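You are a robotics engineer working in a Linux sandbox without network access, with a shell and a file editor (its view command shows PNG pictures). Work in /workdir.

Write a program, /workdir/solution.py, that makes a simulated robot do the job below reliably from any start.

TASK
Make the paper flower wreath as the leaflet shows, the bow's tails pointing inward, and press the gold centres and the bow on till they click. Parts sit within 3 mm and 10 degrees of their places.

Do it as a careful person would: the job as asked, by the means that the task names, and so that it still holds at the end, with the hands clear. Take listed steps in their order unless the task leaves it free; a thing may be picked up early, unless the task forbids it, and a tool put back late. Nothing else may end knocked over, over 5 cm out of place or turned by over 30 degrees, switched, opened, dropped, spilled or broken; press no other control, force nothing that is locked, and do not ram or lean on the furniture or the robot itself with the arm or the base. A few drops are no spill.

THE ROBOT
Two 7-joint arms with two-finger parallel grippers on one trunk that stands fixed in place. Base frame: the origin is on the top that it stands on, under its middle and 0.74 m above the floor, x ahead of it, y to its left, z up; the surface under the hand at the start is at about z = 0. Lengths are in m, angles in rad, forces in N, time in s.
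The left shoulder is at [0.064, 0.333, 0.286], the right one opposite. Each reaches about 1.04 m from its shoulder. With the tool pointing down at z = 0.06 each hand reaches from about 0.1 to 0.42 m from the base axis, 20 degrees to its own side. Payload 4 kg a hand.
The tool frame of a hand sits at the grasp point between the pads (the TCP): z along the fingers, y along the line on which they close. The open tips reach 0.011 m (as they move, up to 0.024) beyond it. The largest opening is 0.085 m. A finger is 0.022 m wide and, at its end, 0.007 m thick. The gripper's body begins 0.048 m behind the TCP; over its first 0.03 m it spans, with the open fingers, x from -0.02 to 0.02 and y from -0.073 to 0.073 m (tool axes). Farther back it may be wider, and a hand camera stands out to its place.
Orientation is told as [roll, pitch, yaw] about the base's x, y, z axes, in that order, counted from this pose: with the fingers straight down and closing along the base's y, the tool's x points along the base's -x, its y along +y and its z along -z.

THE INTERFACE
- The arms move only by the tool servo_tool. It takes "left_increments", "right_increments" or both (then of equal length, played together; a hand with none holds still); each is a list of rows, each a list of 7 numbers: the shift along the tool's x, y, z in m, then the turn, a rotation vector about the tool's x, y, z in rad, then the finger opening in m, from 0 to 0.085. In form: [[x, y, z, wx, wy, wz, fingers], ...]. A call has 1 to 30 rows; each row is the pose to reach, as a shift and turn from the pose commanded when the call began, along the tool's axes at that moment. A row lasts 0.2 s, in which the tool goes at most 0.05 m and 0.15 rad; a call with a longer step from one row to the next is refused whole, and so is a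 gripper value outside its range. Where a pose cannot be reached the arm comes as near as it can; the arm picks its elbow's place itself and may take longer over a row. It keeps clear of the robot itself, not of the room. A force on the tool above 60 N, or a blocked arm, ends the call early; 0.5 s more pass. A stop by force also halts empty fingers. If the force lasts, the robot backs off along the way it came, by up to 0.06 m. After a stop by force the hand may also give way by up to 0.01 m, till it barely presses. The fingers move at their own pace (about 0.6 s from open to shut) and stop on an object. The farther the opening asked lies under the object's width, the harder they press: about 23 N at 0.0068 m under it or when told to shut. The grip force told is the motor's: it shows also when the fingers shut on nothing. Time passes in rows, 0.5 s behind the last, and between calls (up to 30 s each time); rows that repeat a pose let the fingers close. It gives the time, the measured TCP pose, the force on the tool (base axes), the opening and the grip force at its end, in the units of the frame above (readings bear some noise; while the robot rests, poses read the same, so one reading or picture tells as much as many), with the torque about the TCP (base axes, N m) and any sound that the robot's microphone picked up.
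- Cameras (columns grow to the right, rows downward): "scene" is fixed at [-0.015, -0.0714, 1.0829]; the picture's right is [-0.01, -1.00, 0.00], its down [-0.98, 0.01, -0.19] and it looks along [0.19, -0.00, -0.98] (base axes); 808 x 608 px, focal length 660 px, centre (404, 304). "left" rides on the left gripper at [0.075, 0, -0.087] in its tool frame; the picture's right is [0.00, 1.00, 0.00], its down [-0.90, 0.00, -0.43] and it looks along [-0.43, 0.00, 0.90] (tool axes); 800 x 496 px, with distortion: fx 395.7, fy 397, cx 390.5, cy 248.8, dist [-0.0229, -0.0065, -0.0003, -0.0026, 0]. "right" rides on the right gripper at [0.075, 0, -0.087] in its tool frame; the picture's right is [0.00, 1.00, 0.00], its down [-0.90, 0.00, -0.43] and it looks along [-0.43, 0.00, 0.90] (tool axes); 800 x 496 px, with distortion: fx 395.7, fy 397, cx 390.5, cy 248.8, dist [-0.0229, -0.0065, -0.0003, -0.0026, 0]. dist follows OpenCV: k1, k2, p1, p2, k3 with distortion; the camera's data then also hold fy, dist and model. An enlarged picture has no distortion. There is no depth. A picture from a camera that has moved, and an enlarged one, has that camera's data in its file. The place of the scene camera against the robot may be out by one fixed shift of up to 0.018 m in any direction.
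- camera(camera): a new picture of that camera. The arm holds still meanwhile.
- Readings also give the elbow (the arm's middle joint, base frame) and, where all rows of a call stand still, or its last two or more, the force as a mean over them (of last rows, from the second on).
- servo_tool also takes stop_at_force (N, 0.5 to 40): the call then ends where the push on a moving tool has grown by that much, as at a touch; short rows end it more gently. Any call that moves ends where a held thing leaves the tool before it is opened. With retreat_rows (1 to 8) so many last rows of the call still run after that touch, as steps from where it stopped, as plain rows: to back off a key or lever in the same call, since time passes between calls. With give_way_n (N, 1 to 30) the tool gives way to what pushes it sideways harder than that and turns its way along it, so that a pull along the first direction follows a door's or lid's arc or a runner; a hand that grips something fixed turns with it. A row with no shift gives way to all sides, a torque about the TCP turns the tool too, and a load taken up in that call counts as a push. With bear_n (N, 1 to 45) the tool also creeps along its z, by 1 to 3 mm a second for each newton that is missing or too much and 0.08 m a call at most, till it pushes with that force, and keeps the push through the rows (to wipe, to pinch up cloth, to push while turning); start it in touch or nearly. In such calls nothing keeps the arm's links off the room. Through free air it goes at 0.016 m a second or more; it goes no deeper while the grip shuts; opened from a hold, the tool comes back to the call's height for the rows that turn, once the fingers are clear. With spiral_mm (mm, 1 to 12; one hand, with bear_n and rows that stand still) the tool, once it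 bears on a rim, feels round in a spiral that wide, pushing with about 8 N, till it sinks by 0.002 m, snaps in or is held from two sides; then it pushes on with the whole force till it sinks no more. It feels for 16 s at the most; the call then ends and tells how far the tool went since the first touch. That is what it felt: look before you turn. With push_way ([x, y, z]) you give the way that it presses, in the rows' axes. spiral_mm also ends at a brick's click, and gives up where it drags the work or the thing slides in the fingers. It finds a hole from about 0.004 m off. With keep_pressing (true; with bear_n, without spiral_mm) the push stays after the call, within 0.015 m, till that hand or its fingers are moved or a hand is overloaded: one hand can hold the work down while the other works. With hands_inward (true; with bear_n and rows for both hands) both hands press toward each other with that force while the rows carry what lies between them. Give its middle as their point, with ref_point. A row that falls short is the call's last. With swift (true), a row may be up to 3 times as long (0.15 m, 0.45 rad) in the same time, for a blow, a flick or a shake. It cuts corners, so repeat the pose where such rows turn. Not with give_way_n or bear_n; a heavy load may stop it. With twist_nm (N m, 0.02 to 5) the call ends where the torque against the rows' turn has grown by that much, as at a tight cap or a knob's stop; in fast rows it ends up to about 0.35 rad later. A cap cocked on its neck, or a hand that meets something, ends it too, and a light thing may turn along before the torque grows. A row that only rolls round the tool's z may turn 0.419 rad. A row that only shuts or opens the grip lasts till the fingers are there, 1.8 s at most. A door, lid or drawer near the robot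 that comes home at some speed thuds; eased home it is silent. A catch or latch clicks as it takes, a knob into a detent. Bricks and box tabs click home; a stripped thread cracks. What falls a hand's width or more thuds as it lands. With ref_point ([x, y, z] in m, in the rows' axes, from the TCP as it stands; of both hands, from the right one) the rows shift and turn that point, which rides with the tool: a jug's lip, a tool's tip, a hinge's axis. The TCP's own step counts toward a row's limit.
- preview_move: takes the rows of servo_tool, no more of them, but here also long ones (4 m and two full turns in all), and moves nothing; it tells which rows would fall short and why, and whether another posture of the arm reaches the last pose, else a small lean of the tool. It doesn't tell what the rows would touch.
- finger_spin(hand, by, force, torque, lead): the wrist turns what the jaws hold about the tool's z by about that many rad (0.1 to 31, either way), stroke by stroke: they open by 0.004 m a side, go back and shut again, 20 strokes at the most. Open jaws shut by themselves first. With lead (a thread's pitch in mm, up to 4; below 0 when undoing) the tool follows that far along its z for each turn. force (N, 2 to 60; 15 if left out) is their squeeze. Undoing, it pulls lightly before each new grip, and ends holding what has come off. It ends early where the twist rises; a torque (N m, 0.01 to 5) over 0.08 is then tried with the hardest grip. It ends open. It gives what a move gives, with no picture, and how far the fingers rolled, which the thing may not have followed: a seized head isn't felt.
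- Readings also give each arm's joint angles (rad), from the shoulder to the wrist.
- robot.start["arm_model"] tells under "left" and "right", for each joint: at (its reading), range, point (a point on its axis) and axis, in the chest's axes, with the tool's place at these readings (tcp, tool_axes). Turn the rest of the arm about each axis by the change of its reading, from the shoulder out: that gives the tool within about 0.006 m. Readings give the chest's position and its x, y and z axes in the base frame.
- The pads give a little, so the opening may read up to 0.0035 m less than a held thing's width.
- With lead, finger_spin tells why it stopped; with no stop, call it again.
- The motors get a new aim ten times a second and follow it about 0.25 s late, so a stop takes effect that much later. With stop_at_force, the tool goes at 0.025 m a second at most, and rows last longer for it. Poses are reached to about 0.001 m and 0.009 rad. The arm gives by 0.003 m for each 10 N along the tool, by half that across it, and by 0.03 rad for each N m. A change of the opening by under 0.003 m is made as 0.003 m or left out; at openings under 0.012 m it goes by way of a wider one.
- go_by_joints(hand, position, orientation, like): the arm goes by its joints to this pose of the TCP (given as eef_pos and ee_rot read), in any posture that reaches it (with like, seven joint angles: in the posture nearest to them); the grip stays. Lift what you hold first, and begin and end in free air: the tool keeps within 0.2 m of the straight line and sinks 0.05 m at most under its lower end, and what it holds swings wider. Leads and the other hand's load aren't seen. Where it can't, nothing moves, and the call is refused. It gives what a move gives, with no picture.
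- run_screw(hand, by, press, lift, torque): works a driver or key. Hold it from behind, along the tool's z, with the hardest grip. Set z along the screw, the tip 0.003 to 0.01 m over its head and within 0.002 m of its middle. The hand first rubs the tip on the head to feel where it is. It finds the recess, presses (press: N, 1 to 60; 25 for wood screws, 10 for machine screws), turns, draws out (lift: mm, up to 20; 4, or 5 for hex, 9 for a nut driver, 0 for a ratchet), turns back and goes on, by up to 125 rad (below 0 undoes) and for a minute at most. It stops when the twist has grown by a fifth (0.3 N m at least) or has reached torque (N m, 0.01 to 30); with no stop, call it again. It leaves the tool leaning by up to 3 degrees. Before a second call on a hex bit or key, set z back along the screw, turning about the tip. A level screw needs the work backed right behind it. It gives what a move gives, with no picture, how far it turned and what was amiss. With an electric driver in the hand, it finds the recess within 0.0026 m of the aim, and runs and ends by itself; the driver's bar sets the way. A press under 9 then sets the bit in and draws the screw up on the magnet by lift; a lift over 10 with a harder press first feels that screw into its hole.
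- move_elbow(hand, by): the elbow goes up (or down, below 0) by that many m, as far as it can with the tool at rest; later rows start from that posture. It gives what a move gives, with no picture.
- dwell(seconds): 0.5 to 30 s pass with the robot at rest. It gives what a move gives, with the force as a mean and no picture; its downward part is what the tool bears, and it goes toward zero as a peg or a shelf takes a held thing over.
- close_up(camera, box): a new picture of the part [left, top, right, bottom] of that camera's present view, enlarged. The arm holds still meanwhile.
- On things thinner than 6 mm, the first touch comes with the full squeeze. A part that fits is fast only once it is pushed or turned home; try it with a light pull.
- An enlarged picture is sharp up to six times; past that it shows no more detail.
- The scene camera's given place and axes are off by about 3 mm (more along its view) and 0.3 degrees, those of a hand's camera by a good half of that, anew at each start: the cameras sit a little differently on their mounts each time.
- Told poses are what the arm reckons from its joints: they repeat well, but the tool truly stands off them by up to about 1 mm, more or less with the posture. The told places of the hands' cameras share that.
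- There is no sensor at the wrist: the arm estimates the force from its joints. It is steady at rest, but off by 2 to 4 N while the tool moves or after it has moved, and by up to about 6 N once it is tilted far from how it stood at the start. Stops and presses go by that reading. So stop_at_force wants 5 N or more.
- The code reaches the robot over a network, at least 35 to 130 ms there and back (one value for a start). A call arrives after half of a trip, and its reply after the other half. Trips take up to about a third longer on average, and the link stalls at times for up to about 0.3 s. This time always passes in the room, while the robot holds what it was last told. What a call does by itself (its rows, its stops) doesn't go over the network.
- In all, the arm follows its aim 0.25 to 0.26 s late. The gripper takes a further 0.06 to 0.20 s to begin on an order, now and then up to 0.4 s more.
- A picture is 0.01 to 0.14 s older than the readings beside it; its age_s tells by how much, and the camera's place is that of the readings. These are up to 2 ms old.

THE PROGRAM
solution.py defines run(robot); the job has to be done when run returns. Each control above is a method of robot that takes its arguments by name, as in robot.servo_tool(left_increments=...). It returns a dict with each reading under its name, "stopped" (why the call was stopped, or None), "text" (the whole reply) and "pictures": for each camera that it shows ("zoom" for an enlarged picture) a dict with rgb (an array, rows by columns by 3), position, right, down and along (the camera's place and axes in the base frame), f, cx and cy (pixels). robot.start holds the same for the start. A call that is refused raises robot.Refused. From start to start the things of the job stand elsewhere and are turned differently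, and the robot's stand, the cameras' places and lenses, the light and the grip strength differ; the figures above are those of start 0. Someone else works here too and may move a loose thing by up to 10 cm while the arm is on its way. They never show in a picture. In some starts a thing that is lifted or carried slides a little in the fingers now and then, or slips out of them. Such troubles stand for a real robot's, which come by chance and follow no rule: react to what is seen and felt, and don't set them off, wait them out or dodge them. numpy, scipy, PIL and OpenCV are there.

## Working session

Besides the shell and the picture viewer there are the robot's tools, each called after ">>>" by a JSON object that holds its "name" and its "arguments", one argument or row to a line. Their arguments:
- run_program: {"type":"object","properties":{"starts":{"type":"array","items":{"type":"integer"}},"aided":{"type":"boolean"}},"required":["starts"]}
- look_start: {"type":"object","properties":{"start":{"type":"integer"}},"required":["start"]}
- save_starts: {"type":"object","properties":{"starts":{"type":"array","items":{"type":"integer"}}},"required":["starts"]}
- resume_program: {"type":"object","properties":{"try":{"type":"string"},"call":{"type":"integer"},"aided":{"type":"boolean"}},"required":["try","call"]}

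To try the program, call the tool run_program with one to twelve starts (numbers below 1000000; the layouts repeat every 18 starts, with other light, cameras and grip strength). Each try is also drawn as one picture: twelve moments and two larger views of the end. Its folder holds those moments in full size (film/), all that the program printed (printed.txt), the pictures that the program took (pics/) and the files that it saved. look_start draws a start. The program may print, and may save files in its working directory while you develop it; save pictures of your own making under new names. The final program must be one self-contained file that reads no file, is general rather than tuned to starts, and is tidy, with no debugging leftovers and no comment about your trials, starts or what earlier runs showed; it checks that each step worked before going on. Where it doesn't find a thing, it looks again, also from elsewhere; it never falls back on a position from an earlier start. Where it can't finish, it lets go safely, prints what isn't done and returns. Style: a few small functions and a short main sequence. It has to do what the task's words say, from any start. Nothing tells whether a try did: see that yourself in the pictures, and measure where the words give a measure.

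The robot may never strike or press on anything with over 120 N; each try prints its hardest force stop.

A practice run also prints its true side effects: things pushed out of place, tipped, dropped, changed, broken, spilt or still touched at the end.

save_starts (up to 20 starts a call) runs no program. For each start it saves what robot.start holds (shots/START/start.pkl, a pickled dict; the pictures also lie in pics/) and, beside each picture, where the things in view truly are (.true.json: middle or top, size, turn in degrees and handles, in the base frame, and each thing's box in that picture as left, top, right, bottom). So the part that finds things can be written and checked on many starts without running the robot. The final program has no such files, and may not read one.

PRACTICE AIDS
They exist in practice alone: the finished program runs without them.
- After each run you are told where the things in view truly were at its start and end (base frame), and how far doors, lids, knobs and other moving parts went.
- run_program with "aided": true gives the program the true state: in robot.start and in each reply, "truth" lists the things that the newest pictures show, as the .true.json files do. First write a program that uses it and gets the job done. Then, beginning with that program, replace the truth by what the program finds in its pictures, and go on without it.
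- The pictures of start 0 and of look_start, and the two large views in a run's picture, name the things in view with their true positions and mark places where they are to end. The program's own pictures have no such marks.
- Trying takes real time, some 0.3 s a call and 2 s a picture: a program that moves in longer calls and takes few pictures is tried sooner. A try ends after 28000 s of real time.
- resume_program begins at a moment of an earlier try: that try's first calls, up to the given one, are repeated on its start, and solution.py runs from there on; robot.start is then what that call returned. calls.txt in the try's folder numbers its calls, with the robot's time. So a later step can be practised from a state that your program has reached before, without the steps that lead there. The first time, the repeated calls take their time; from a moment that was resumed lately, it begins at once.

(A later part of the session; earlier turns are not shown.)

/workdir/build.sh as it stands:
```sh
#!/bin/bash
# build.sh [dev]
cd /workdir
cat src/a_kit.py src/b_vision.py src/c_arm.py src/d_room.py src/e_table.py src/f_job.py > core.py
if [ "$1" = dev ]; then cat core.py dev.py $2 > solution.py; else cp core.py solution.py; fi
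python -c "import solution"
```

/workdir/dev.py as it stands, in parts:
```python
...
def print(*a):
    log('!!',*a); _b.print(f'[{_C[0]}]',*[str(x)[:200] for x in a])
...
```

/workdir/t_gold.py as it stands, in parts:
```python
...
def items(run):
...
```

```bash
cd /workdir && ./build.sh && cp solution.py solution_clean_v2.py && grep -cE "VERDICT|_Spy|truth|imwrite" solution.py
```

```text
0
```

>>> {"name": "run_program", "arguments": {
  "starts": [2020,2021,2022,2023,2024,2025,2026,2027,2028,2029,2030,2031]
}}

```text
start 2020: the program ran to its end; ended at 577 s after 340 calls; force stops 0; side effects: none; picture: runs/049_start2020/film.png
truly, at the start (base frame, m): wreath ring middle [0.262, -0.013, 0.012], turned -90.0 degrees; leaf rosette middle [0.318, 0.398, 0.005], turned 153.0 degrees; large white flower middle [0.402, -0.009, 0.004], turned -87.0 degrees; small white flower middle [0.405, 0.078, 0.003], turned -87.0 degrees; leaf rosette middle [0.072, -0.102, 0.005], turned -33.0 degrees; large red flower middle [0.334, 0.148, 0.004], turned 54.0 degrees; small red flower middle [0.311, -0.148, 0.003], turned -1.0 degrees; leaf rosette middle [0.193, 0.362, 0.005], turned 60.0 degrees; large blue flower middle [0.438, -0.255, 0.004], turned -149.0 degrees; small blue flower middle [0.04, 0.192, 0.003], turned 134.0 degrees; gold flower centre middle [0.251, 0.221, 0.006], turned -75.0 degrees; gold flower centre middle [0.132, 0.182, 0.006], turned 109.0 degrees; gold flower centre middle [0.356, -0.18, 0.006], turned 100.0 degrees; purple paper bow middle [0.131, -0.214, 0.006], turned -133.0 degrees; wreath leaflet middle [0.551, 0.03, 0.133], turned -90.0 degrees
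truly, at the end (base frame, m): wreath ring middle [0.263, -0.011, 0.012], turned -90.0 degrees; leaf rosette middle [0.239, -0.078, 0.014], turned 30.0 degrees; large white flower middle [0.239, 0.055, 0.016], turned -119.0 degrees; small white flower middle [0.238, 0.055, 0.018], turned -89.0 degrees; leaf rosette middle [0.239, 0.056, 0.014], turned 30.0 degrees; large red flower middle [0.192, -0.012, 0.016], turned 0.0 degrees; small red flower middle [0.193, -0.011, 0.018], turned 90.0 degrees; leaf rosette middle [0.192, -0.011, 0.014], turned -30.0 degrees; large blue flower middle [0.239, -0.078, 0.016], turned -58.0 degrees; small blue flower middle [0.239, -0.078, 0.018], turned 90.0 degrees; gold flower centre middle [0.239, -0.078, 0.025], turned -92.0 degrees; gold flower centre middle [0.239, 0.055, 0.025], turned 99.0 degrees; gold flower centre middle [0.192, -0.011, 0.025], turned 111.0 degrees; purple paper bow middle [0.325, -0.011, 0.015], turned -90.0 degrees
Trouble with the green leaf: the part left the fingers.
Trouble with the blue large: the part left the fingers.
Trouble with the gold centre: the part left the fingers.
The wreath is done.

start 2021: the program ran to its end; ended at 555 s after 318 calls; force stops 0; side effects: none; picture: runs/049_start2021/film.png
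truly, at the start (base frame, m): wreath ring middle [0.347, -0.059, 0.012], turned -82.0 degrees; leaf rosette middle [0.163, 0.089, 0.005], turned 130.0 degrees; large white flower middle [0.041, -0.104, 0.004], turned -69.0 degrees; small white flower middle [0.562, 0.231, 0.003], turned -27.0 degrees; leaf rosette middle [0.24, -0.221, 0.005], turned 0.0 degrees; large red flower middle [0.266, 0.144, 0.004], turned -148.0 degrees; small red flower middle [0.177, -0.042, 0.003], turned -159.0 degrees; leaf rosette middle [0.416, 0.17, 0.005], turned -15.0 degrees; large blue flower middle [0.383, -0.237, 0.004], turned -175.0 degrees; small blue flower middle [0.381, 0.256, 0.003], turned 22.0 degrees; gold flower centre middle [0.188, 0.212, 0.006], turned -85.0 degrees; gold flower centre middle [0.254, 0.28, 0.006], turned -103.0 degrees; gold flower centre middle [0.365, 0.076, 0.006], turned 176.0 degrees; purple paper bow middle [0.08, -0.236, 0.006], turned -87.0 degrees; wreath leaflet middle [0.597, -0.048, 0.133], turned -91.0 degrees
truly, at the end (base frame, m): wreath ring middle [0.347, -0.059, 0.012], turned -82.0 degrees; leaf rosette middle [0.313, 0.004, 0.014], turned 99.0 degrees; large white flower middle [0.313, 0.004, 0.016], turned -50.0 degrees; small white flower middle [0.314, 0.004, 0.018], turned -82.0 degrees; leaf rosette middle [0.277, -0.069, 0.014], turned 39.0 degrees; large red flower middle [0.277, -0.069, 0.016], turned -172.0 degrees; small red flower middle [0.276, -0.069, 0.018], turned -142.0 degrees; leaf rosette middle [0.333, -0.129, 0.014], turned -81.0 degrees; large blue flower middle [0.333, -0.129, 0.016], turned -171.0 degrees; small blue flower middle [0.333, -0.128, 0.018], turned -22.0 degrees; gold flower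 centre middle [0.277, -0.069, 0.025], turned -147.0 degrees; gold flower centre middle [0.333, -0.128, 0.025], turned 175.0 degrees; gold flower centre middle [0.313, 0.004, 0.025], turned 154.0 degrees; purple paper bow middle [0.409, -0.05, 0.015], turned -82.0 degrees
Trouble with the green leaf: it is not where it was seen.
The wreath is done.

start 2022: the program ran to its end; ended at 611 s after 337 calls; force stops 0; side effects: none; picture: runs/049_start2022/film.png
truly, at the start (base frame, m): wreath ring middle [0.251, 0.19, 0.012], turned 126.0 degrees; leaf rosette middle [0.712, 0.212, 0.005], turned 173.0 degrees; large white flower middle [-0.001, 0.179, 0.004], turned 163.0 degrees; small white flower middle [0.632, 0.405, 0.003], turned -169.0 degrees; leaf rosette middle [0.227, -0.163, 0.005], turned -44.0 degrees; large red flower middle [0.575, 0.231, 0.004], turned 143.0 degrees; small red flower middle [0.335, 0.017, 0.003], turned 107.0 degrees; leaf rosette middle [0.511, 0.31, 0.005], turned -91.0 degrees; large blue flower middle [0.137, 0.041, 0.004], turned 135.0 degrees; small blue flower middle [0.385, 0.104, 0.003], turned 125.0 degrees; gold flower centre middle [0.371, 0.493, 0.006], turned -7.0 degrees; gold flower centre middle [0.464, 0.176, 0.006], turned 153.0 degrees; gold flower centre middle [0.458, 0.242, 0.006], turned 55.0 degrees; purple paper bow middle [0.254, -0.068, 0.006], turned 57.0 degrees; wreath leaflet middle [0.541, -0.02, 0.133], turned -134.0 degrees
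truly, at the end (base frame, m): wreath ring middle [0.252, 0.19, 0.012], turned 127.0 degrees; leaf rosette middle [0.231, 0.258, 0.014], turned -174.0 degrees; large white flower middle [0.311, 0.151, 0.016], turned 98.0 degrees; small white flower middle [0.311, 0.151, 0.018], turned 127.0 degrees; leaf rosette middle [0.309, 0.232, 0.014], turned -53.0 degrees; large red flower middle [0.309, 0.233, 0.016], turned 98.0 degrees; small red flower middle [0.309, 0.232, 0.018], turned 127.0 degrees; leaf rosette middle [0.311, 0.151, 0.014], turned -113.0 degrees; large blue flower middle [0.231, 0.258, 0.016], turned 157.0 degrees; small blue flower middle [0.232, 0.258, 0.018], turned 127.0 degrees; gold flower centre middle [0.232, 0.258, 0.025], turned 21.0 degrees; gold flower centre middle [0.311, 0.151, 0.025], turned 139.0 degrees; gold flower centre middle [0.309, 0.232, 0.025], turned 42.0 degrees; purple paper bow middle [0.202, 0.153, 0.015], turned 126.0 degrees; wreath leaflet middle [0.541, -0.02, 0.133], turned -134.0 degrees
The wreath is done.

start 2023: the program ran to its end; ended at 626 s after 351 calls; force stops 0; side effects: none; picture: runs/049_start2023/film.png
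truly, at the start (base frame, m): wreath ring middle [0.31, -0.129, 0.012], turned -91.0 degrees; leaf rosette middle [0.124, -0.078, 0.005], turned 71.0 degrees; large white flower middle [0.444, -0.312, 0.004], turned 138.0 degrees; small white flower middle [0.334, 0.088, 0.003], turned 164.0 degrees; leaf rosette middle [0.138, -0.204, 0.005], turned 109.0 degrees; large red flower middle [0.296, 0.019, 0.004], turned -82.0 degrees; small red flower middle [0.225, -0.423, 0.003], turned -144.0 degrees; leaf rosette middle [0.105, 0.015, 0.005], turned 86.0 degrees; large blue flower middle [0.363, -0.306, 0.004], turned 58.0 degrees; small blue flower middle [0.235, 0.053, 0.003], turned 172.0 degrees; gold flower centre middle [0.376, 0.247, 0.006], turned -48.0 degrees; gold flower centre middle [0.104, 0.149, 0.006], turned -89.0 degrees; gold flower centre middle [0.495, -0.405, 0.006], turned 35.0 degrees; purple paper bow middle [0.404, -0.431, 0.006], turned -40.0 degrees; wreath leaflet middle [0.602, -0.141, 0.133], turned -91.0 degrees; blue snowflake t-shirt middle [0.376, -0.796, 0.024], its own corners (two of the hem, then the upper outer ends) [[0.353, -0.781, 0.002], [0.298, -0.754, 0.003], [0.314, -0.738, 0.004], [0.444, -0.819, 0.001]], the middle of its top edge [0.342, -0.681, 0.002], 26% lying open
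truly, at the end (base frame, m): wreath ring middle [0.31, -0.128, 0.012], turned -91.0 degrees; leaf rosette middle [0.286, -0.061, 0.014], turned 89.0 degrees; large white flower middle [0.286, -0.061, 0.016], turned -180.0 degrees; small white flower middle [0.286, -0.061, 0.018], turned 149.0 degrees; leaf rosette middle [0.239, -0.128, 0.014], turned 89.0 degrees; large red flower middle [0.239, -0.127, 0.016], turned -60.0 degrees; small red flower middle [0.239, -0.127, 0.018], turned -151.0 degrees; leaf rosette middle [0.286, -0.194, 0.014], turned 90.0 degrees; large blue flower middle [0.285, -0.194, 0.016], turned 59.0 degrees; small blue flower middle [0.285, -0.195, 0.018], turned -151.0 degrees; gold flower centre middle [0.285, -0.194, 0.025], turned -141.0 degrees; gold flower centre middle [0.287, -0.061, 0.025], turned -162.0 degrees; gold flower centre middle [0.239, -0.127, 0.025], turned 84.0 degrees; purple paper bow middle [0.372, -0.129, 0.015], turned -91.0 degrees
The wreath is done.

start 2024: the program ran to its end; ended at 528 s after 317 calls; force stops 0; side effects: none; picture: runs/049_start2024/film.png
truly, at the start (base frame, m): wreath ring middle [0.33, -0.156, 0.012], turned -91.0 degrees; leaf rosette middle [0.484, 0.209, 0.005], turned -78.0 degrees; large white flower middle [0.214, -0.332, 0.004], turned -68.0 degrees; small white flower middle [0.367, 0.226, 0.003], turned -90.0 degrees; leaf rosette middle [0.123, -0.047, 0.005], turned 15.0 degrees; large red flower middle [0.437, 0.116, 0.004], turned 62.0 degrees; small red flower middle [0.141, -0.234, 0.003], turned 134.0 degrees; leaf rosette middle [0.297, 0.009, 0.005], turned -157.0 degrees; large blue flower middle [0.367, -0.445, 0.004], turned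 63.0 degrees; small blue flower middle [0.317, 0.143, 0.003], turned -15.0 degrees; gold flower centre middle [0.379, 0.024, 0.006], turned 74.0 degrees; gold flower centre middle [0.148, 0.048, 0.006], turned -21.0 degrees; gold flower centre middle [0.209, -0.451, 0.006], turned -31.0 degrees; purple paper bow middle [0.075, -0.17, 0.006], turned -8.0 degrees; wreath leaflet middle [0.604, -0.142, 0.133], turned -90.0 degrees; blue snowflake t-shirt middle [0.376, -0.796, 0.024], its own corners (two of the hem, then the upper outer ends) [[0.352, -0.781, 0.002], [0.298, -0.754, 0.003], [0.314, -0.738, 0.004], [0.444, -0.819, 0.001]], the middle of its top edge [0.342, -0.681, 0.002], 26% lying open
truly, at the end (base frame, m): wreath ring middle [0.33, -0.156, 0.012], turned -91.0 degrees; leaf rosette middle [0.305, -0.222, 0.014], turned -151.0 degrees; large white flower middle [0.307, -0.089, 0.016], turned -1.0 degrees; small white flower middle [0.307, -0.089, 0.018], turned -151.0 degrees; leaf rosette middle [0.259, -0.155, 0.014], turned 29.0 degrees; large red flower middle [0.259, -0.155, 0.016], turned 0.0 degrees; small red flower middle [0.259, -0.155, 0.018], turned 149.0 degrees; leaf rosette middle [0.306, -0.089, 0.014], turned -152.0 degrees; large blue flower middle [0.305, -0.222, 0.016], turned 179.0 degrees; small blue flower middle [0.305, -0.223, 0.018], turned -91.0 degrees; gold flower centre middle [0.307, -0.089, 0.025], turned 43.0 degrees; gold flower centre middle [0.259, -0.155, 0.025], turned -51.0 degrees; gold flower centre middle [0.305, -0.223, 0.025], turned 59.0 degrees; purple paper bow middle [0.392, -0.157, 0.015], turned -91.0 degrees
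The wreath is done.

start 2025: the program ran to its end; ended at 576 s after 332 calls; force stops 0; side effects: none; picture: runs/049_start2025/film.png
truly, at the start (base frame, m): wreath ring middle [0.27, -0.07, 0.012], turned -90.0 degrees; leaf rosette middle [0.159, 0.1, 0.005], turned 25.0 degrees; large white flower middle [0.321, -0.21, 0.004], turned 39.0 degrees; small white flower middle [0.415, -0.035, 0.003], turned -77.0 degrees; leaf rosette middle [0.109, -0.189, 0.005], turned 109.0 degrees; large red flower middle [0.298, 0.066, 0.004], turned 8.0 degrees; small red flower middle [0.138, -0.275, 0.003], turned 46.0 degrees; leaf rosette middle [0.32, 0.262, 0.005], turned -5.0 degrees; large blue flower middle [0.184, -0.382, 0.004], turned -92.0 degrees; small blue flower middle [0.006, 0.168, 0.003], turned 131.0 degrees; gold flower centre middle [0.44, 0.204, 0.006], turned 101.0 degrees; gold flower centre middle [0.435, -0.141, 0.006], turned -161.0 degrees; gold flower centre middle [0.347, -0.408, 0.006], turned 100.0 degrees; purple paper bow middle [0.314, -0.307, 0.006], turned 129.0 degrees; wreath leaflet middle [0.559, -0.04, 0.133], turned -91.0 degrees; blue snowflake t-shirt middle [0.326, -0.746, 0.024], its own corners (two of the hem, then the upper outer ends) [[0.302, -0.731, 0.002], [0.248, -0.704, 0.003], [0.264, -0.688, 0.004], [0.394, -0.769, 0.001]], the middle of its top edge [0.292, -0.631, 0.002], 26% lying open
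truly, at the end (base frame, m): wreath ring middle [0.271, -0.07, 0.012], turned -90.0 degrees; leaf rosette middle [0.248, -0.003, 0.014], turned 30.0 degrees; large white flower middle [0.247, -0.002, 0.016], turned 1.0 degrees; small white flower middle [0.247, -0.002, 0.018], turned -30.0 degrees; leaf rosette middle [0.2, -0.069, 0.014], turned 150.0 degrees; large red flower middle [0.2, -0.069, 0.016], turned 0.0 degrees; small red flower middle [0.2, -0.069, 0.018], turned 89.0 degrees; leaf rosette middle [0.247, -0.136, 0.014], turned -91.0 degrees; large blue flower middle [0.247, -0.136, 0.016], turned 0.0 degrees; small blue flower middle [0.247, -0.136, 0.018], turned 29.0 degrees; gold flower centre middle [0.2, -0.069, 0.025], turned 172.0 degrees; gold flower centre middle [0.247, -0.003, 0.025], turned -152.0 degrees; gold flower centre middle [0.246, -0.136, 0.025], turned 110.0 degrees; purple paper bow middle [0.333, -0.07, 0.015], turned -90.0 degrees
The wreath is done.

start 2026: the program ran to its end; ended at 730 s after 400 calls; force stops 0; side effects: none; picture: runs/049_start2026/film.png
truly, at the start (base frame, m): wreath ring middle [0.37, 0.235, 0.012], turned -133.0 degrees; leaf rosette middle [0.426, 0.407, 0.005], turned 19.0 degrees; large white flower middle [0.199, 0.044, 0.004], turned -28.0 degrees; small white flower middle [0.514, 0.306, 0.003], turned 104.0 degrees; large red flower middle [0.589, 0.382, 0.004], turned 156.0 degrees; small red flower middle [0.167, 0.219, 0.003], turned -44.0 degrees; leaf rosette middle [0.368, 0.523, 0.005], turned -152.0 degrees; large blue flower middle [0.319, -0.105, 0.004], turned 88.0 degrees; small blue flower middle [0.688, 0.405, 0.003], turned -130.0 degrees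; gold flower centre middle [0.205, 0.265, 0.006], turned 114.0 degrees; gold flower centre middle [0.601, 0.568, 0.006], turned 64.0 degrees; gold flower centre middle [0.079, 0.248, 0.006], turned 10.0 degrees; purple paper bow middle [0.281, -0.013, 0.006], turned 139.0 degrees; wreath leaflet middle [0.55, 0.072, 0.133], turned -134.0 degrees
truly, at the end (base frame, m): wreath ring middle [0.37, 0.235, 0.012], turned -134.0 degrees; leaf rosette middle [0.399, 0.3, 0.014], turned -13.0 degrees; large white flower middle [0.398, 0.3, 0.016], turned 18.0 degrees; small white flower middle [0.398, 0.301, 0.018], turned 106.0 degrees; leaf rosette middle [0.318, 0.284, 0.014], turned -13.0 degrees; large red flower middle [0.319, 0.284, 0.016], turned 138.0 degrees; small red flower middle [0.318, 0.284, 0.018], turned -13.0 degrees; leaf rosette middle [0.306, 0.203, 0.014], turned 167.0 degrees; large blue flower middle [0.306, 0.203, 0.016], turned 77.0 degrees; small blue flower middle [0.306, 0.203, 0.018], turned 166.0 degrees; gold flower centre middle [0.398, 0.3, 0.025], turned 161.0 degrees; gold flower centre middle [0.306, 0.203, 0.025], turned -30.0 degrees; gold flower centre middle [0.318, 0.284, 0.025], turned -44.0 degrees; purple paper bow middle [0.415, 0.192, 0.015], turned -133.0 degrees
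The wreath is done.

start 2027: the program ran to its end; ended at 568 s after 334 calls; force stops 0; side effects: none; picture: runs/049_start2027/film.png
truly, at the start (base frame, m): wreath ring middle [0.334, -0.113, 0.012], turned -82.0 degrees; leaf rosette middle [0.395, 0.132, 0.005], turned 24.0 degrees; large white flower middle [0.404, -0.464, 0.004], turned 71.0 degrees; small white flower middle [0.312, 0.198, 0.003], turned 93.0 degrees; leaf rosette middle [0.137, -0.439, 0.005], turned 74.0 degrees; large red flower middle [0.145, -0.028, 0.004], turned 42.0 degrees; small red flower middle [0.155, -0.315, 0.003], turned -173.0 degrees; leaf rosette middle [0.546, 0.2, 0.005], turned -123.0 degrees; large blue flower middle [0.166, -0.182, 0.004], turned 150.0 degrees; small blue flower middle [0.31, 0.055, 0.003], turned 58.0 degrees; gold flower centre middle [0.401, 0.023, 0.006], turned 72.0 degrees; gold flower centre middle [0.121, -0.117, 0.006], turned -164.0 degrees; gold flower centre middle [0.255, -0.28, 0.006], turned 148.0 degrees; purple paper bow middle [0.338, -0.378, 0.006], turned 168.0 degrees; wreath leaflet middle [0.571, -0.18, 0.133], turned -91.0 degrees
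truly, at the end (base frame, m): wreath ring middle [0.334, -0.114, 0.012], turned -82.0 degrees; leaf rosette middle [0.301, -0.051, 0.014], turned 38.0 degrees; large white flower middle [0.3, -0.051, 0.016], turned -172.0 degrees; small white flower middle [0.3, -0.052, 0.018], turned 38.0 degrees; leaf rosette middle [0.319, -0.184, 0.014], turned 158.0 degrees; large red flower middle [0.264, -0.124, 0.016], turned 69.0 degrees; small red flower middle [0.263, -0.124, 0.018], turned 158.0 degrees; leaf rosette middle [0.263, -0.124, 0.014], turned 158.0 degrees; large blue flower middle [0.319, -0.184, 0.016], turned -171.0 degrees; small blue flower middle [0.319, -0.183, 0.018], turned 38.0 degrees; gold flower centre middle [0.301, -0.051, 0.025], turned 49.0 degrees; gold flower centre middle [0.264, -0.124, 0.025], turned -145.0 degrees; gold flower centre middle [0.319, -0.183, 0.025], turned 165.0 degrees; purple paper bow middle [0.396, -0.105, 0.015], turned -82.0 degrees; wreath leaflet middle [0.571, -0.18, 0.133], turned -91.0 degrees
The wreath is done.

start 2028: the program ran to its end; ended at 579 s after 333 calls; force stops 0; side effects: none; picture: runs/049_start2028/film.png
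truly, at the start (base frame, m): wreath ring middle [0.277, 0.092, 0.012], turned -88.0 degrees; leaf rosette middle [0.066, 0.211, 0.005], turned -68.0 degrees; large white flower middle [0.358, -0.149, 0.004], turned 146.0 degrees; small white flower middle [0.264, 0.298, 0.003], turned -146.0 degrees; leaf rosette middle [0.077, -0.095, 0.005], turned -167.0 degrees; large red flower middle [0.408, 0.334, 0.004], turned -2.0 degrees; small red flower middle [0.142, -0.17, 0.003], turned 42.0 degrees; leaf rosette middle [0.16, 0.269, 0.005], turned 75.0 degrees; large blue flower middle [0.324, -0.059, 0.004], turned 154.0 degrees; gold flower centre middle [0.14, 0.177, 0.006], turned -114.0 degrees; gold flower centre middle [0.325, 0.256, 0.006], turned 18.0 degrees; gold flower centre middle [0.251, -0.096, 0.006], turned 76.0 degrees; purple paper bow middle [0.243, -0.05, 0.006], turned -1.0 degrees; wreath leaflet middle [0.556, 0.082, 0.133], turned -89.0 degrees
truly, at the end (base frame, m): wreath ring middle [0.276, 0.092, 0.012], turned -88.0 degrees; leaf rosette middle [0.205, 0.09, 0.014], turned -88.0 degrees; large white flower middle [0.25, 0.158, 0.016], turned -118.0 degrees; small white flower middle [0.25, 0.157, 0.018], turned -149.0 degrees; leaf rosette middle [0.255, 0.024, 0.014], turned -148.0 degrees; large red flower middle [0.206, 0.089, 0.016], turned -57.0 degrees; small red flower middle [0.206, 0.089, 0.018], turned 92.0 degrees; leaf rosette middle [0.25, 0.158, 0.014], turned 32.0 degrees; large blue flower middle [0.254, 0.024, 0.016], turned 123.0 degrees; small blue flower middle [0.254, 0.024, 0.018], turned -88.0 degrees; gold flower centre middle [0.25, 0.158, 0.025], turned -122.0 degrees; gold flower centre middle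 [0.254, 0.024, 0.025], turned -70.0 degrees; gold flower centre middle [0.205, 0.089, 0.025], turned 88.0 degrees; purple paper bow middle [0.338, 0.094, 0.015], turned -88.0 degrees
The wreath is done.

start 2029: the program ran to its end; ended at 593 s after 339 calls; force stops 0; side effects: none; picture: runs/049_start2029/film.png
truly, at the start (base frame, m): wreath ring middle [0.27, -0.02, 0.012], turned -90.0 degrees; leaf rosette middle [0.24, 0.151, 0.005], turned -156.0 degrees; large white flower middle [0.301, -0.36, 0.004], turned -35.0 degrees; small white flower middle [0.425, 0.264, 0.003], turned -6.0 degrees; leaf rosette middle [0.246, -0.224, 0.005], turned -76.0 degrees; large red flower middle [0.341, -0.199, 0.004], turned 13.0 degrees; small red flower middle [0.096, 0.002, 0.003], turned -24.0 degrees; leaf rosette middle [0.037, 0.174, 0.005], turned -95.0 degrees; large blue flower middle [0.192, -0.304, 0.004], turned 5.0 degrees; small blue flower middle [0.407, 0.074, 0.003], turned -46.0 degrees; gold flower centre middle [0.329, 0.16, 0.006], turned 105.0 degrees; gold flower centre middle [0.306, 0.202, 0.006], turned 166.0 degrees; gold flower centre middle [0.46, -0.276, 0.006], turned 20.0 degrees; purple paper bow middle [0.141, -0.176, 0.006], turned -40.0 degrees; wreath leaflet middle [0.551, -0.02, 0.133], turned -90.0 degrees
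truly, at the end (base frame, m): wreath ring middle [0.27, -0.02, 0.012], turned -90.0 degrees; leaf rosette middle [0.246, 0.047, 0.014], turned -150.0 degrees; large white flower middle [0.246, 0.047, 0.016], turned 61.0 degrees; small white flower middle [0.246, 0.047, 0.018], turned -30.0 degrees; leaf rosette middle [0.199, -0.02, 0.014], turned -90.0 degrees; large red flower middle [0.199, -0.02, 0.016], turned 0.0 degrees; small red flower middle [0.199, -0.02, 0.018], turned -90.0 degrees; leaf rosette middle [0.246, -0.087, 0.014], turned -148.0 degrees; large blue flower middle [0.246, -0.086, 0.016], turned 61.0 degrees; small blue flower middle [0.246, -0.087, 0.018], turned -30.0 degrees; gold flower centre middle [0.246, 0.047, 0.025], turned 95.0 degrees; gold flower centre middle [0.199, -0.02, 0.025], turned 135.0 degrees; gold flower centre middle [0.246, -0.086, 0.025], turned 31.0 degrees; purple paper bow middle [0.332, -0.02, 0.015], turned -90.0 degrees
Trouble with the red large: the part left the fingers.
The wreath is done.

start 2030: the program ran to its end; ended at 554 s after 337 calls; force stops 0; side effects: none; picture: runs/049_start2030/film.png
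truly, at the start (base frame, m): wreath ring middle [0.353, -0.126, 0.012], turned -92.0 degrees; leaf rosette middle [0.145, 0.195, 0.005], turned 40.0 degrees; large white flower middle [0.176, -0.428, 0.004], turned -166.0 degrees; small white flower middle [0.169, 0.025, 0.003], turned 94.0 degrees; leaf rosette middle [0.251, -0.293, 0.005], turned 75.0 degrees; large red flower middle [0.449, 0.053, 0.004], turned -88.0 degrees; small red flower middle [0.432, -0.297, 0.003], turned -166.0 degrees; leaf rosette middle [0.414, 0.224, 0.005], turned -49.0 degrees; large blue flower middle [0.172, -0.172, 0.004], turned -121.0 degrees; small blue flower middle [0.305, 0.078, 0.003], turned 12.0 degrees; gold flower centre middle [0.159, -0.084, 0.006], turned 56.0 degrees; gold flower centre middle [0.22, 0.023, 0.006], turned -180.0 degrees; gold flower centre middle [0.114, -0.231, 0.006], turned -12.0 degrees; purple paper bow middle [0.351, -0.349, 0.006], turned 32.0 degrees; wreath leaflet middle [0.604, -0.102, 0.133], turned -92.0 degrees
truly, at the end (base frame, m): wreath ring middle [0.353, -0.126, 0.012], turned -92.0 degrees; leaf rosette middle [0.282, -0.124, 0.014], turned -31.0 degrees; large white flower middle [0.331, -0.059, 0.016], turned 180.0 degrees; small white flower middle [0.33, -0.059, 0.018], turned 89.0 degrees; leaf rosette middle [0.33, -0.059, 0.014], turned 88.0 degrees; large red flower middle [0.282, -0.124, 0.016], turned -121.0 degrees; small red flower middle [0.282, -0.124, 0.018], turned -91.0 degrees; leaf rosette middle [0.327, -0.192, 0.014], turned -91.0 degrees; large blue flower middle [0.327, -0.192, 0.016], turned -121.0 degrees; small blue flower middle [0.327, -0.192, 0.018], turned -32.0 degrees; gold flower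 centre middle [0.282, -0.124, 0.025], turned 4.0 degrees; gold flower centre middle [0.331, -0.059, 0.025], turned 148.0 degrees; gold flower centre middle [0.327, -0.192, 0.025], turned -3.0 degrees; purple paper bow middle [0.415, -0.128, 0.015], turned -91.0 degrees
Trouble with the green leaf: the fingers did not close on it.
Trouble with the green leaf: it is not where it was seen.
The wreath is done.

start 2031: the program ran to its end; ended at 511 s after 321 calls; force stops 0; side effects: none; picture: runs/049_start2031/film.png
truly, at the start (base frame, m): wreath ring middle [0.369, 0.094, 0.012], turned 99.0 degrees; leaf rosette middle [0.342, 0.475, 0.005], turned -148.0 degrees; large white flower middle [0.417, -0.063, 0.004], turned -53.0 degrees; small white flower middle [0.331, 0.297, 0.003], turned -125.0 degrees; leaf rosette middle [0.152, -0.077, 0.005], turned -177.0 degrees; large red flower middle [0.194, 0.291, 0.004], turned 31.0 degrees; small red flower middle [0.434, -0.152, 0.003], turned -171.0 degrees; leaf rosette middle [0.397, 0.384, 0.005], turned -118.0 degrees; large blue flower middle [0.292, -0.299, 0.004], turned 56.0 degrees; small blue flower middle [0.08, 0.139, 0.003], turned -27.0 degrees; gold flower centre middle [0.216, -0.033, 0.006], turned -161.0 degrees; gold flower centre middle [0.197, 0.174, 0.006], turned 3.0 degrees; gold flower centre middle [0.338, -0.173, 0.006], turned 66.0 degrees; purple paper bow middle [0.364, -0.223, 0.006], turned 9.0 degrees; wreath leaflet middle [0.601, 0.08, 0.133], turned -90.0 degrees
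truly, at the end (base frame, m): wreath ring middle [0.37, 0.093, 0.012], turned 99.0 degrees; leaf rosette middle [0.384, 0.162, 0.014], turned 99.0 degrees; large white flower middle [0.404, 0.031, 0.016], turned -50.0 degrees; small white flower middle [0.404, 0.031, 0.018], turned 159.0 degrees; leaf rosette middle [0.404, 0.031, 0.014], turned -141.0 degrees; large red flower middle [0.44, 0.104, 0.016], turned -50.0 degrees; small red flower middle [0.44, 0.104, 0.018], turned 159.0 degrees; leaf rosette middle [0.44, 0.104, 0.014], turned -81.0 degrees; large blue flower middle [0.383, 0.163, 0.016], turned 129.0 degrees; small blue flower middle [0.384, 0.163, 0.018], turned -81.0 degrees; gold flower centre middle [0.404, 0.031, 0.025], turned -161.0 degrees; gold flower centre middle [0.383, 0.163, 0.025], turned -18.0 degrees; gold flower centre middle [0.44, 0.104, 0.025], turned 85.0 degrees; purple paper bow middle [0.308, 0.083, 0.015], turned 99.0 degrees
Trouble with the green leaf: it is not where it was seen.
The wreath is done.
```

```bash
cd /workdir && ls runs/049_start2020 | head; ls runs/049_start2020/film; cat runs/049_start2020/printed.txt; cmp solution.py solution_clean_v2.py && echo same
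```

```text
calls.txt
film
film.png
pics
printed.txt
solution.py
00_0s.png
01_31s.png
02_66s.png
03_98s.png
04_127s.png
05_160s.png
06_191s.png
07_239s.png
08_297s.png
09_389s.png
10_482s.png
11_577s.png
Trouble with the green leaf: the part left the fingers.
Trouble with the blue large: the part left the fingers.
Trouble with the gold centre: the part left the fingers.
The wreath is done.
same
```

View /workdir/runs/049_start2020/film.png

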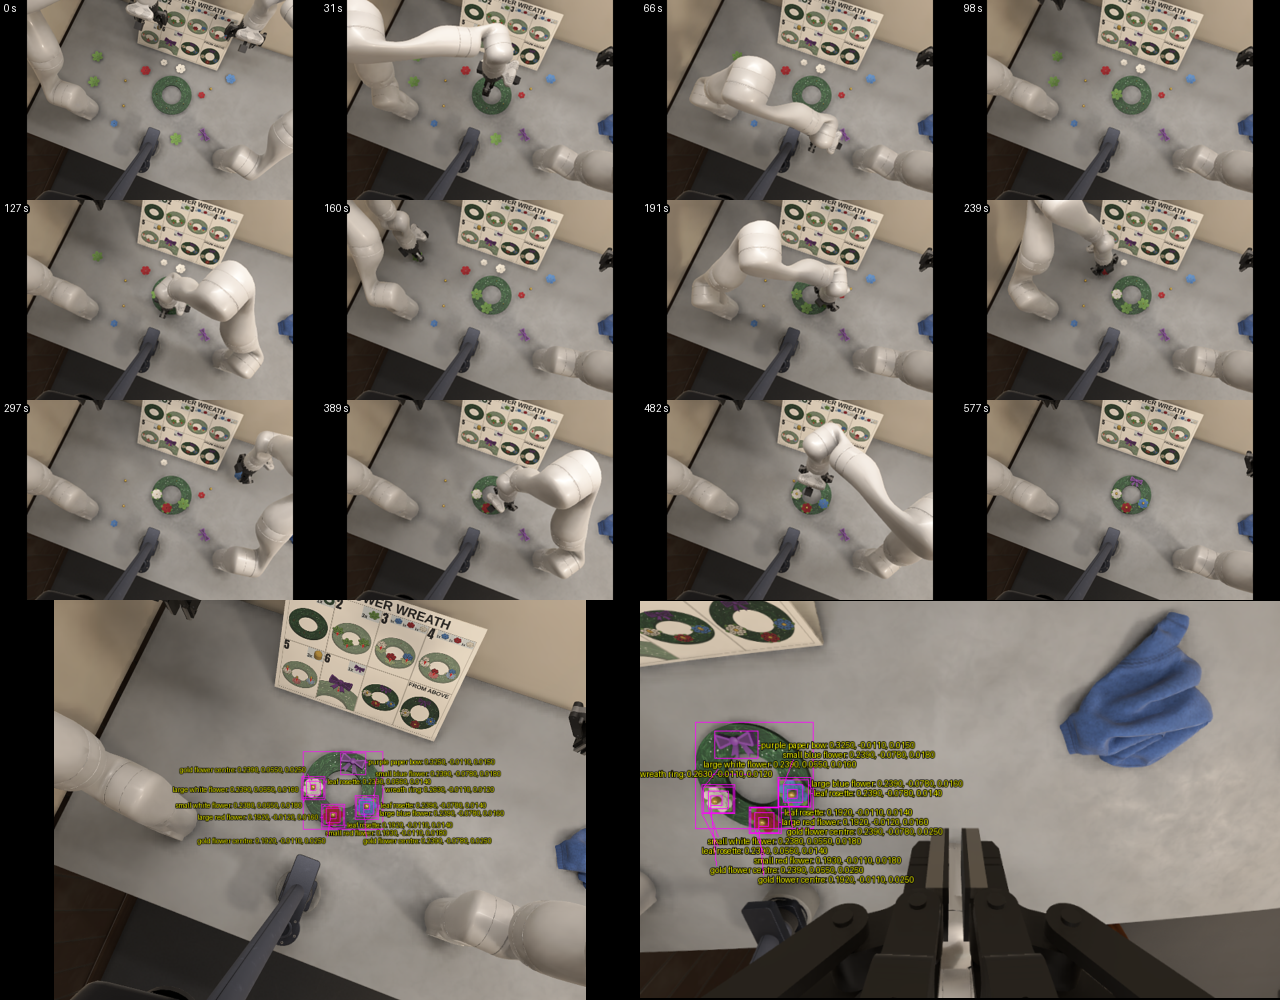

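```bash
cd /workdir && cat > chk49.py <<'EOF'
import numpy as np
# ring; leaves x3; large w r b; small w r b; gold x3; bow   (x y z[mm] yaw)
D={
2020:"263 -11 -90|239 -78 14 30,239 56 14 30,192 -11 14 -30|239 55 16 -119,192 -12 16 0,239 -78 16 -58|238 55 18 -89,193 -11 18 90,239 -78 18 90|239 -78 25,239 55 25,192 -11 25|325 -11 15 -90",
2021:"347 -59 -82|313 4 14 99,277 -69 14 39,333 -129 14 -81|313 4 16 -50,277 -69 16 -172,333 -129 16 -171|314 4 18 -82,276 -69 18 -142,333 -128 18 -22|277 -69 25,333 -128 25,313 4 25|409 -50 15 -82",
2022:"252 190 127|231 258 14 -174,309 232 14 -53,311 151 14 -113|311 151 16 98,309 233 16 98,231 258 16 157|311 151 18 127,309 232 18 127,232 258 18 127|232 258 25,311 151 25,309 232 25|202 153 15 126",
2023:"310 -128 -91|286 -61 14 89,239 -128 14 89,286 -194 14 90|286 -61 16 -180,239 -127 16 -60,285 -194 16 59|286 -61 18 149,239 -127 18 -151,285 -195 18 -151|285 -194 25,287 -61 25,239 -127 25|372 -129 15 -91",
2024:"330 -156 -91|305 -222 14 -151,259 -155 14 29,306 -89 14 -152|307 -89 16 -1,259 -155 16 0,305 -222 16 179|307 -89 18 -151,259 -155 18 149,305 -223 18 -91|307 -89 25,259 -155 25,305 -223 25|392 -157 15 -91",
2025:"271 -70 -90|248 -3 14 30,200 -69 14 150,247 -136 14 -91|247 -2 16 1,200 -69 16 0,247 -136 16 0|247 -2 18 -30,200 -69 18 89,247 -136 18 29|200 -69 25,247 -3 25,246 -136 25|333 -70 15 -90",
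2026:"370 235 -134|399 300 14 -13,318 284 14 -13,306 203 14 167|398 300 16 18,319 284 16 138,306 203 16 77|398 301 18 106,318 284 18 -13,306 203 18 166|398 300 25,306 203 25,318 284 25|415 192 15 -133",
2027:"334 -114 -82|301 -51 14 38,319 -184 14 158,263 -124 14 158|300 -51 16 -172,264 -124 16 69,319 -184 16 -171|300 -52 18 38,263 -124 18 158,319 -183 18 38|301 -51 25,264 -124 25,319 -183 25|396 -105 15 -82",
2028:"276 92 -88|205 90 14 -88,255 24 14 -148,250 158 14 32|250 158 16 -118,206 89 16 -57,254 24 16 123|250 157 18 -149,206 89 18 92,254 24 18 -88|250 158 25,254 24 25,205 89 25|338 94 15 -88",
2029:"270 -20 -90|246 47 14 -150,199 -20 14 -90,246 -87 14 -148|246 47 16 61,199 -20 16 0,246 -86 16 61|246 47 18 -30,199 -20 18 -90,246 -87 18 -30|246 47 25,199 -20 25,246 -86 25|332 -20 15 -90",
2030:"353 -126 -92|282 -124 14 -31,330 -59 14 88,327 -192 14 -91|331 -59 16 180,282 -124 16 -121,327 -192 16 -121|330 -59 18 89,282 -124 18 -91,327 -192 18 -32|282 -124 25,331 -59 25,327 -192 25|415 -128 15 -91",
2031:"370 93 99|384 162 14 99,404 31 14 -141,440 104 14 -81|404 31 16 -50,440 104 16 -50,383 163 16 129|404 31 18 159,440 104 18 159,384 163 18 -81|404 31 25,383 163 25,440 104 25|308 83 15 99"}
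w=lambda a,p:abs((a+p/2)%p-p/2)
for s,t in D.items():
    g=[np.array([[float(v) for v in p.split()] for p in q.split(',')]) for q in t.split('|')]
    x,y,a=g[0][0]; at=lambda b,r=71:np.array([x+r*np.cos(np.radians(a+b)),y+r*np.sin(np.radians(a+b))])
    P=np.array([at(200),at(270),at(340)]); d=[];e=[];z=[]
    for k,(q,off,h) in enumerate(zip(g[1:5],(0,30,0,None),(14,16,18,25))):
        M=np.linalg.norm(q[:,None,:2]-P,axis=2)
        d+=list(np.diag(M) if k in(1,2) else M.min(0)); z+=list(abs(q[:,2]-h))
        if off is not None: e+=list(w(q[:,3]-a-off,60))
    b=g[5][0]; d.append(np.linalg.norm(b[:2]-at(90,62))); e.append(w(b[3]-a,360)); z.append(abs(b[2]-15))
    print(s,len(d),'worst mm %.1f  deg %.0f  dz %.0f'%(max(d),max(e),max(z)))
EOF
python chk49.py; python - <<'EOF'
from PIL import Image
import glob
ims=[Image.open(f'/workdir/runs/049_start{s}/film.png').crop((0,600,1280,1000)).resize((640,200)) for s in range(2020,2032)]
last=[Image.open(sorted(glob.glob(f'/workdir/runs/049_start{s}/film/*.png'))[-1]).convert('RGB').resize((404,304)) for s in range(2020,2032)]
o=Image.new('RGB',(404*4,304*3))
for i,m in enumerate(last): o.paste(m,(404*(i%4),304*(i//4)))
o.save('/workdir/v/ends49.png')
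EOF
```

```text
2020 13 worst mm 1.0  deg 2  dz 0
2021 13 worst mm 0.9  deg 2  dz 0
2022 13 worst mm 0.8  deg 1  dz 0
2023 13 worst mm 1.5  deg 1  dz 0
2024 13 worst mm 0.9  deg 1  dz 0
2025 13 worst mm 1.3  deg 1  dz 0
2026 13 worst mm 1.4  deg 2  dz 0
2027 13 worst mm 1.0  deg 1  dz 0
2028 13 worst mm 1.1  deg 1  dz 0
2029 13 worst mm 0.8  deg 2  dz 0
2030 13 worst mm 1.2  deg 2  dz 0
2031 13 worst mm 0.8  deg 1  dz 0
```

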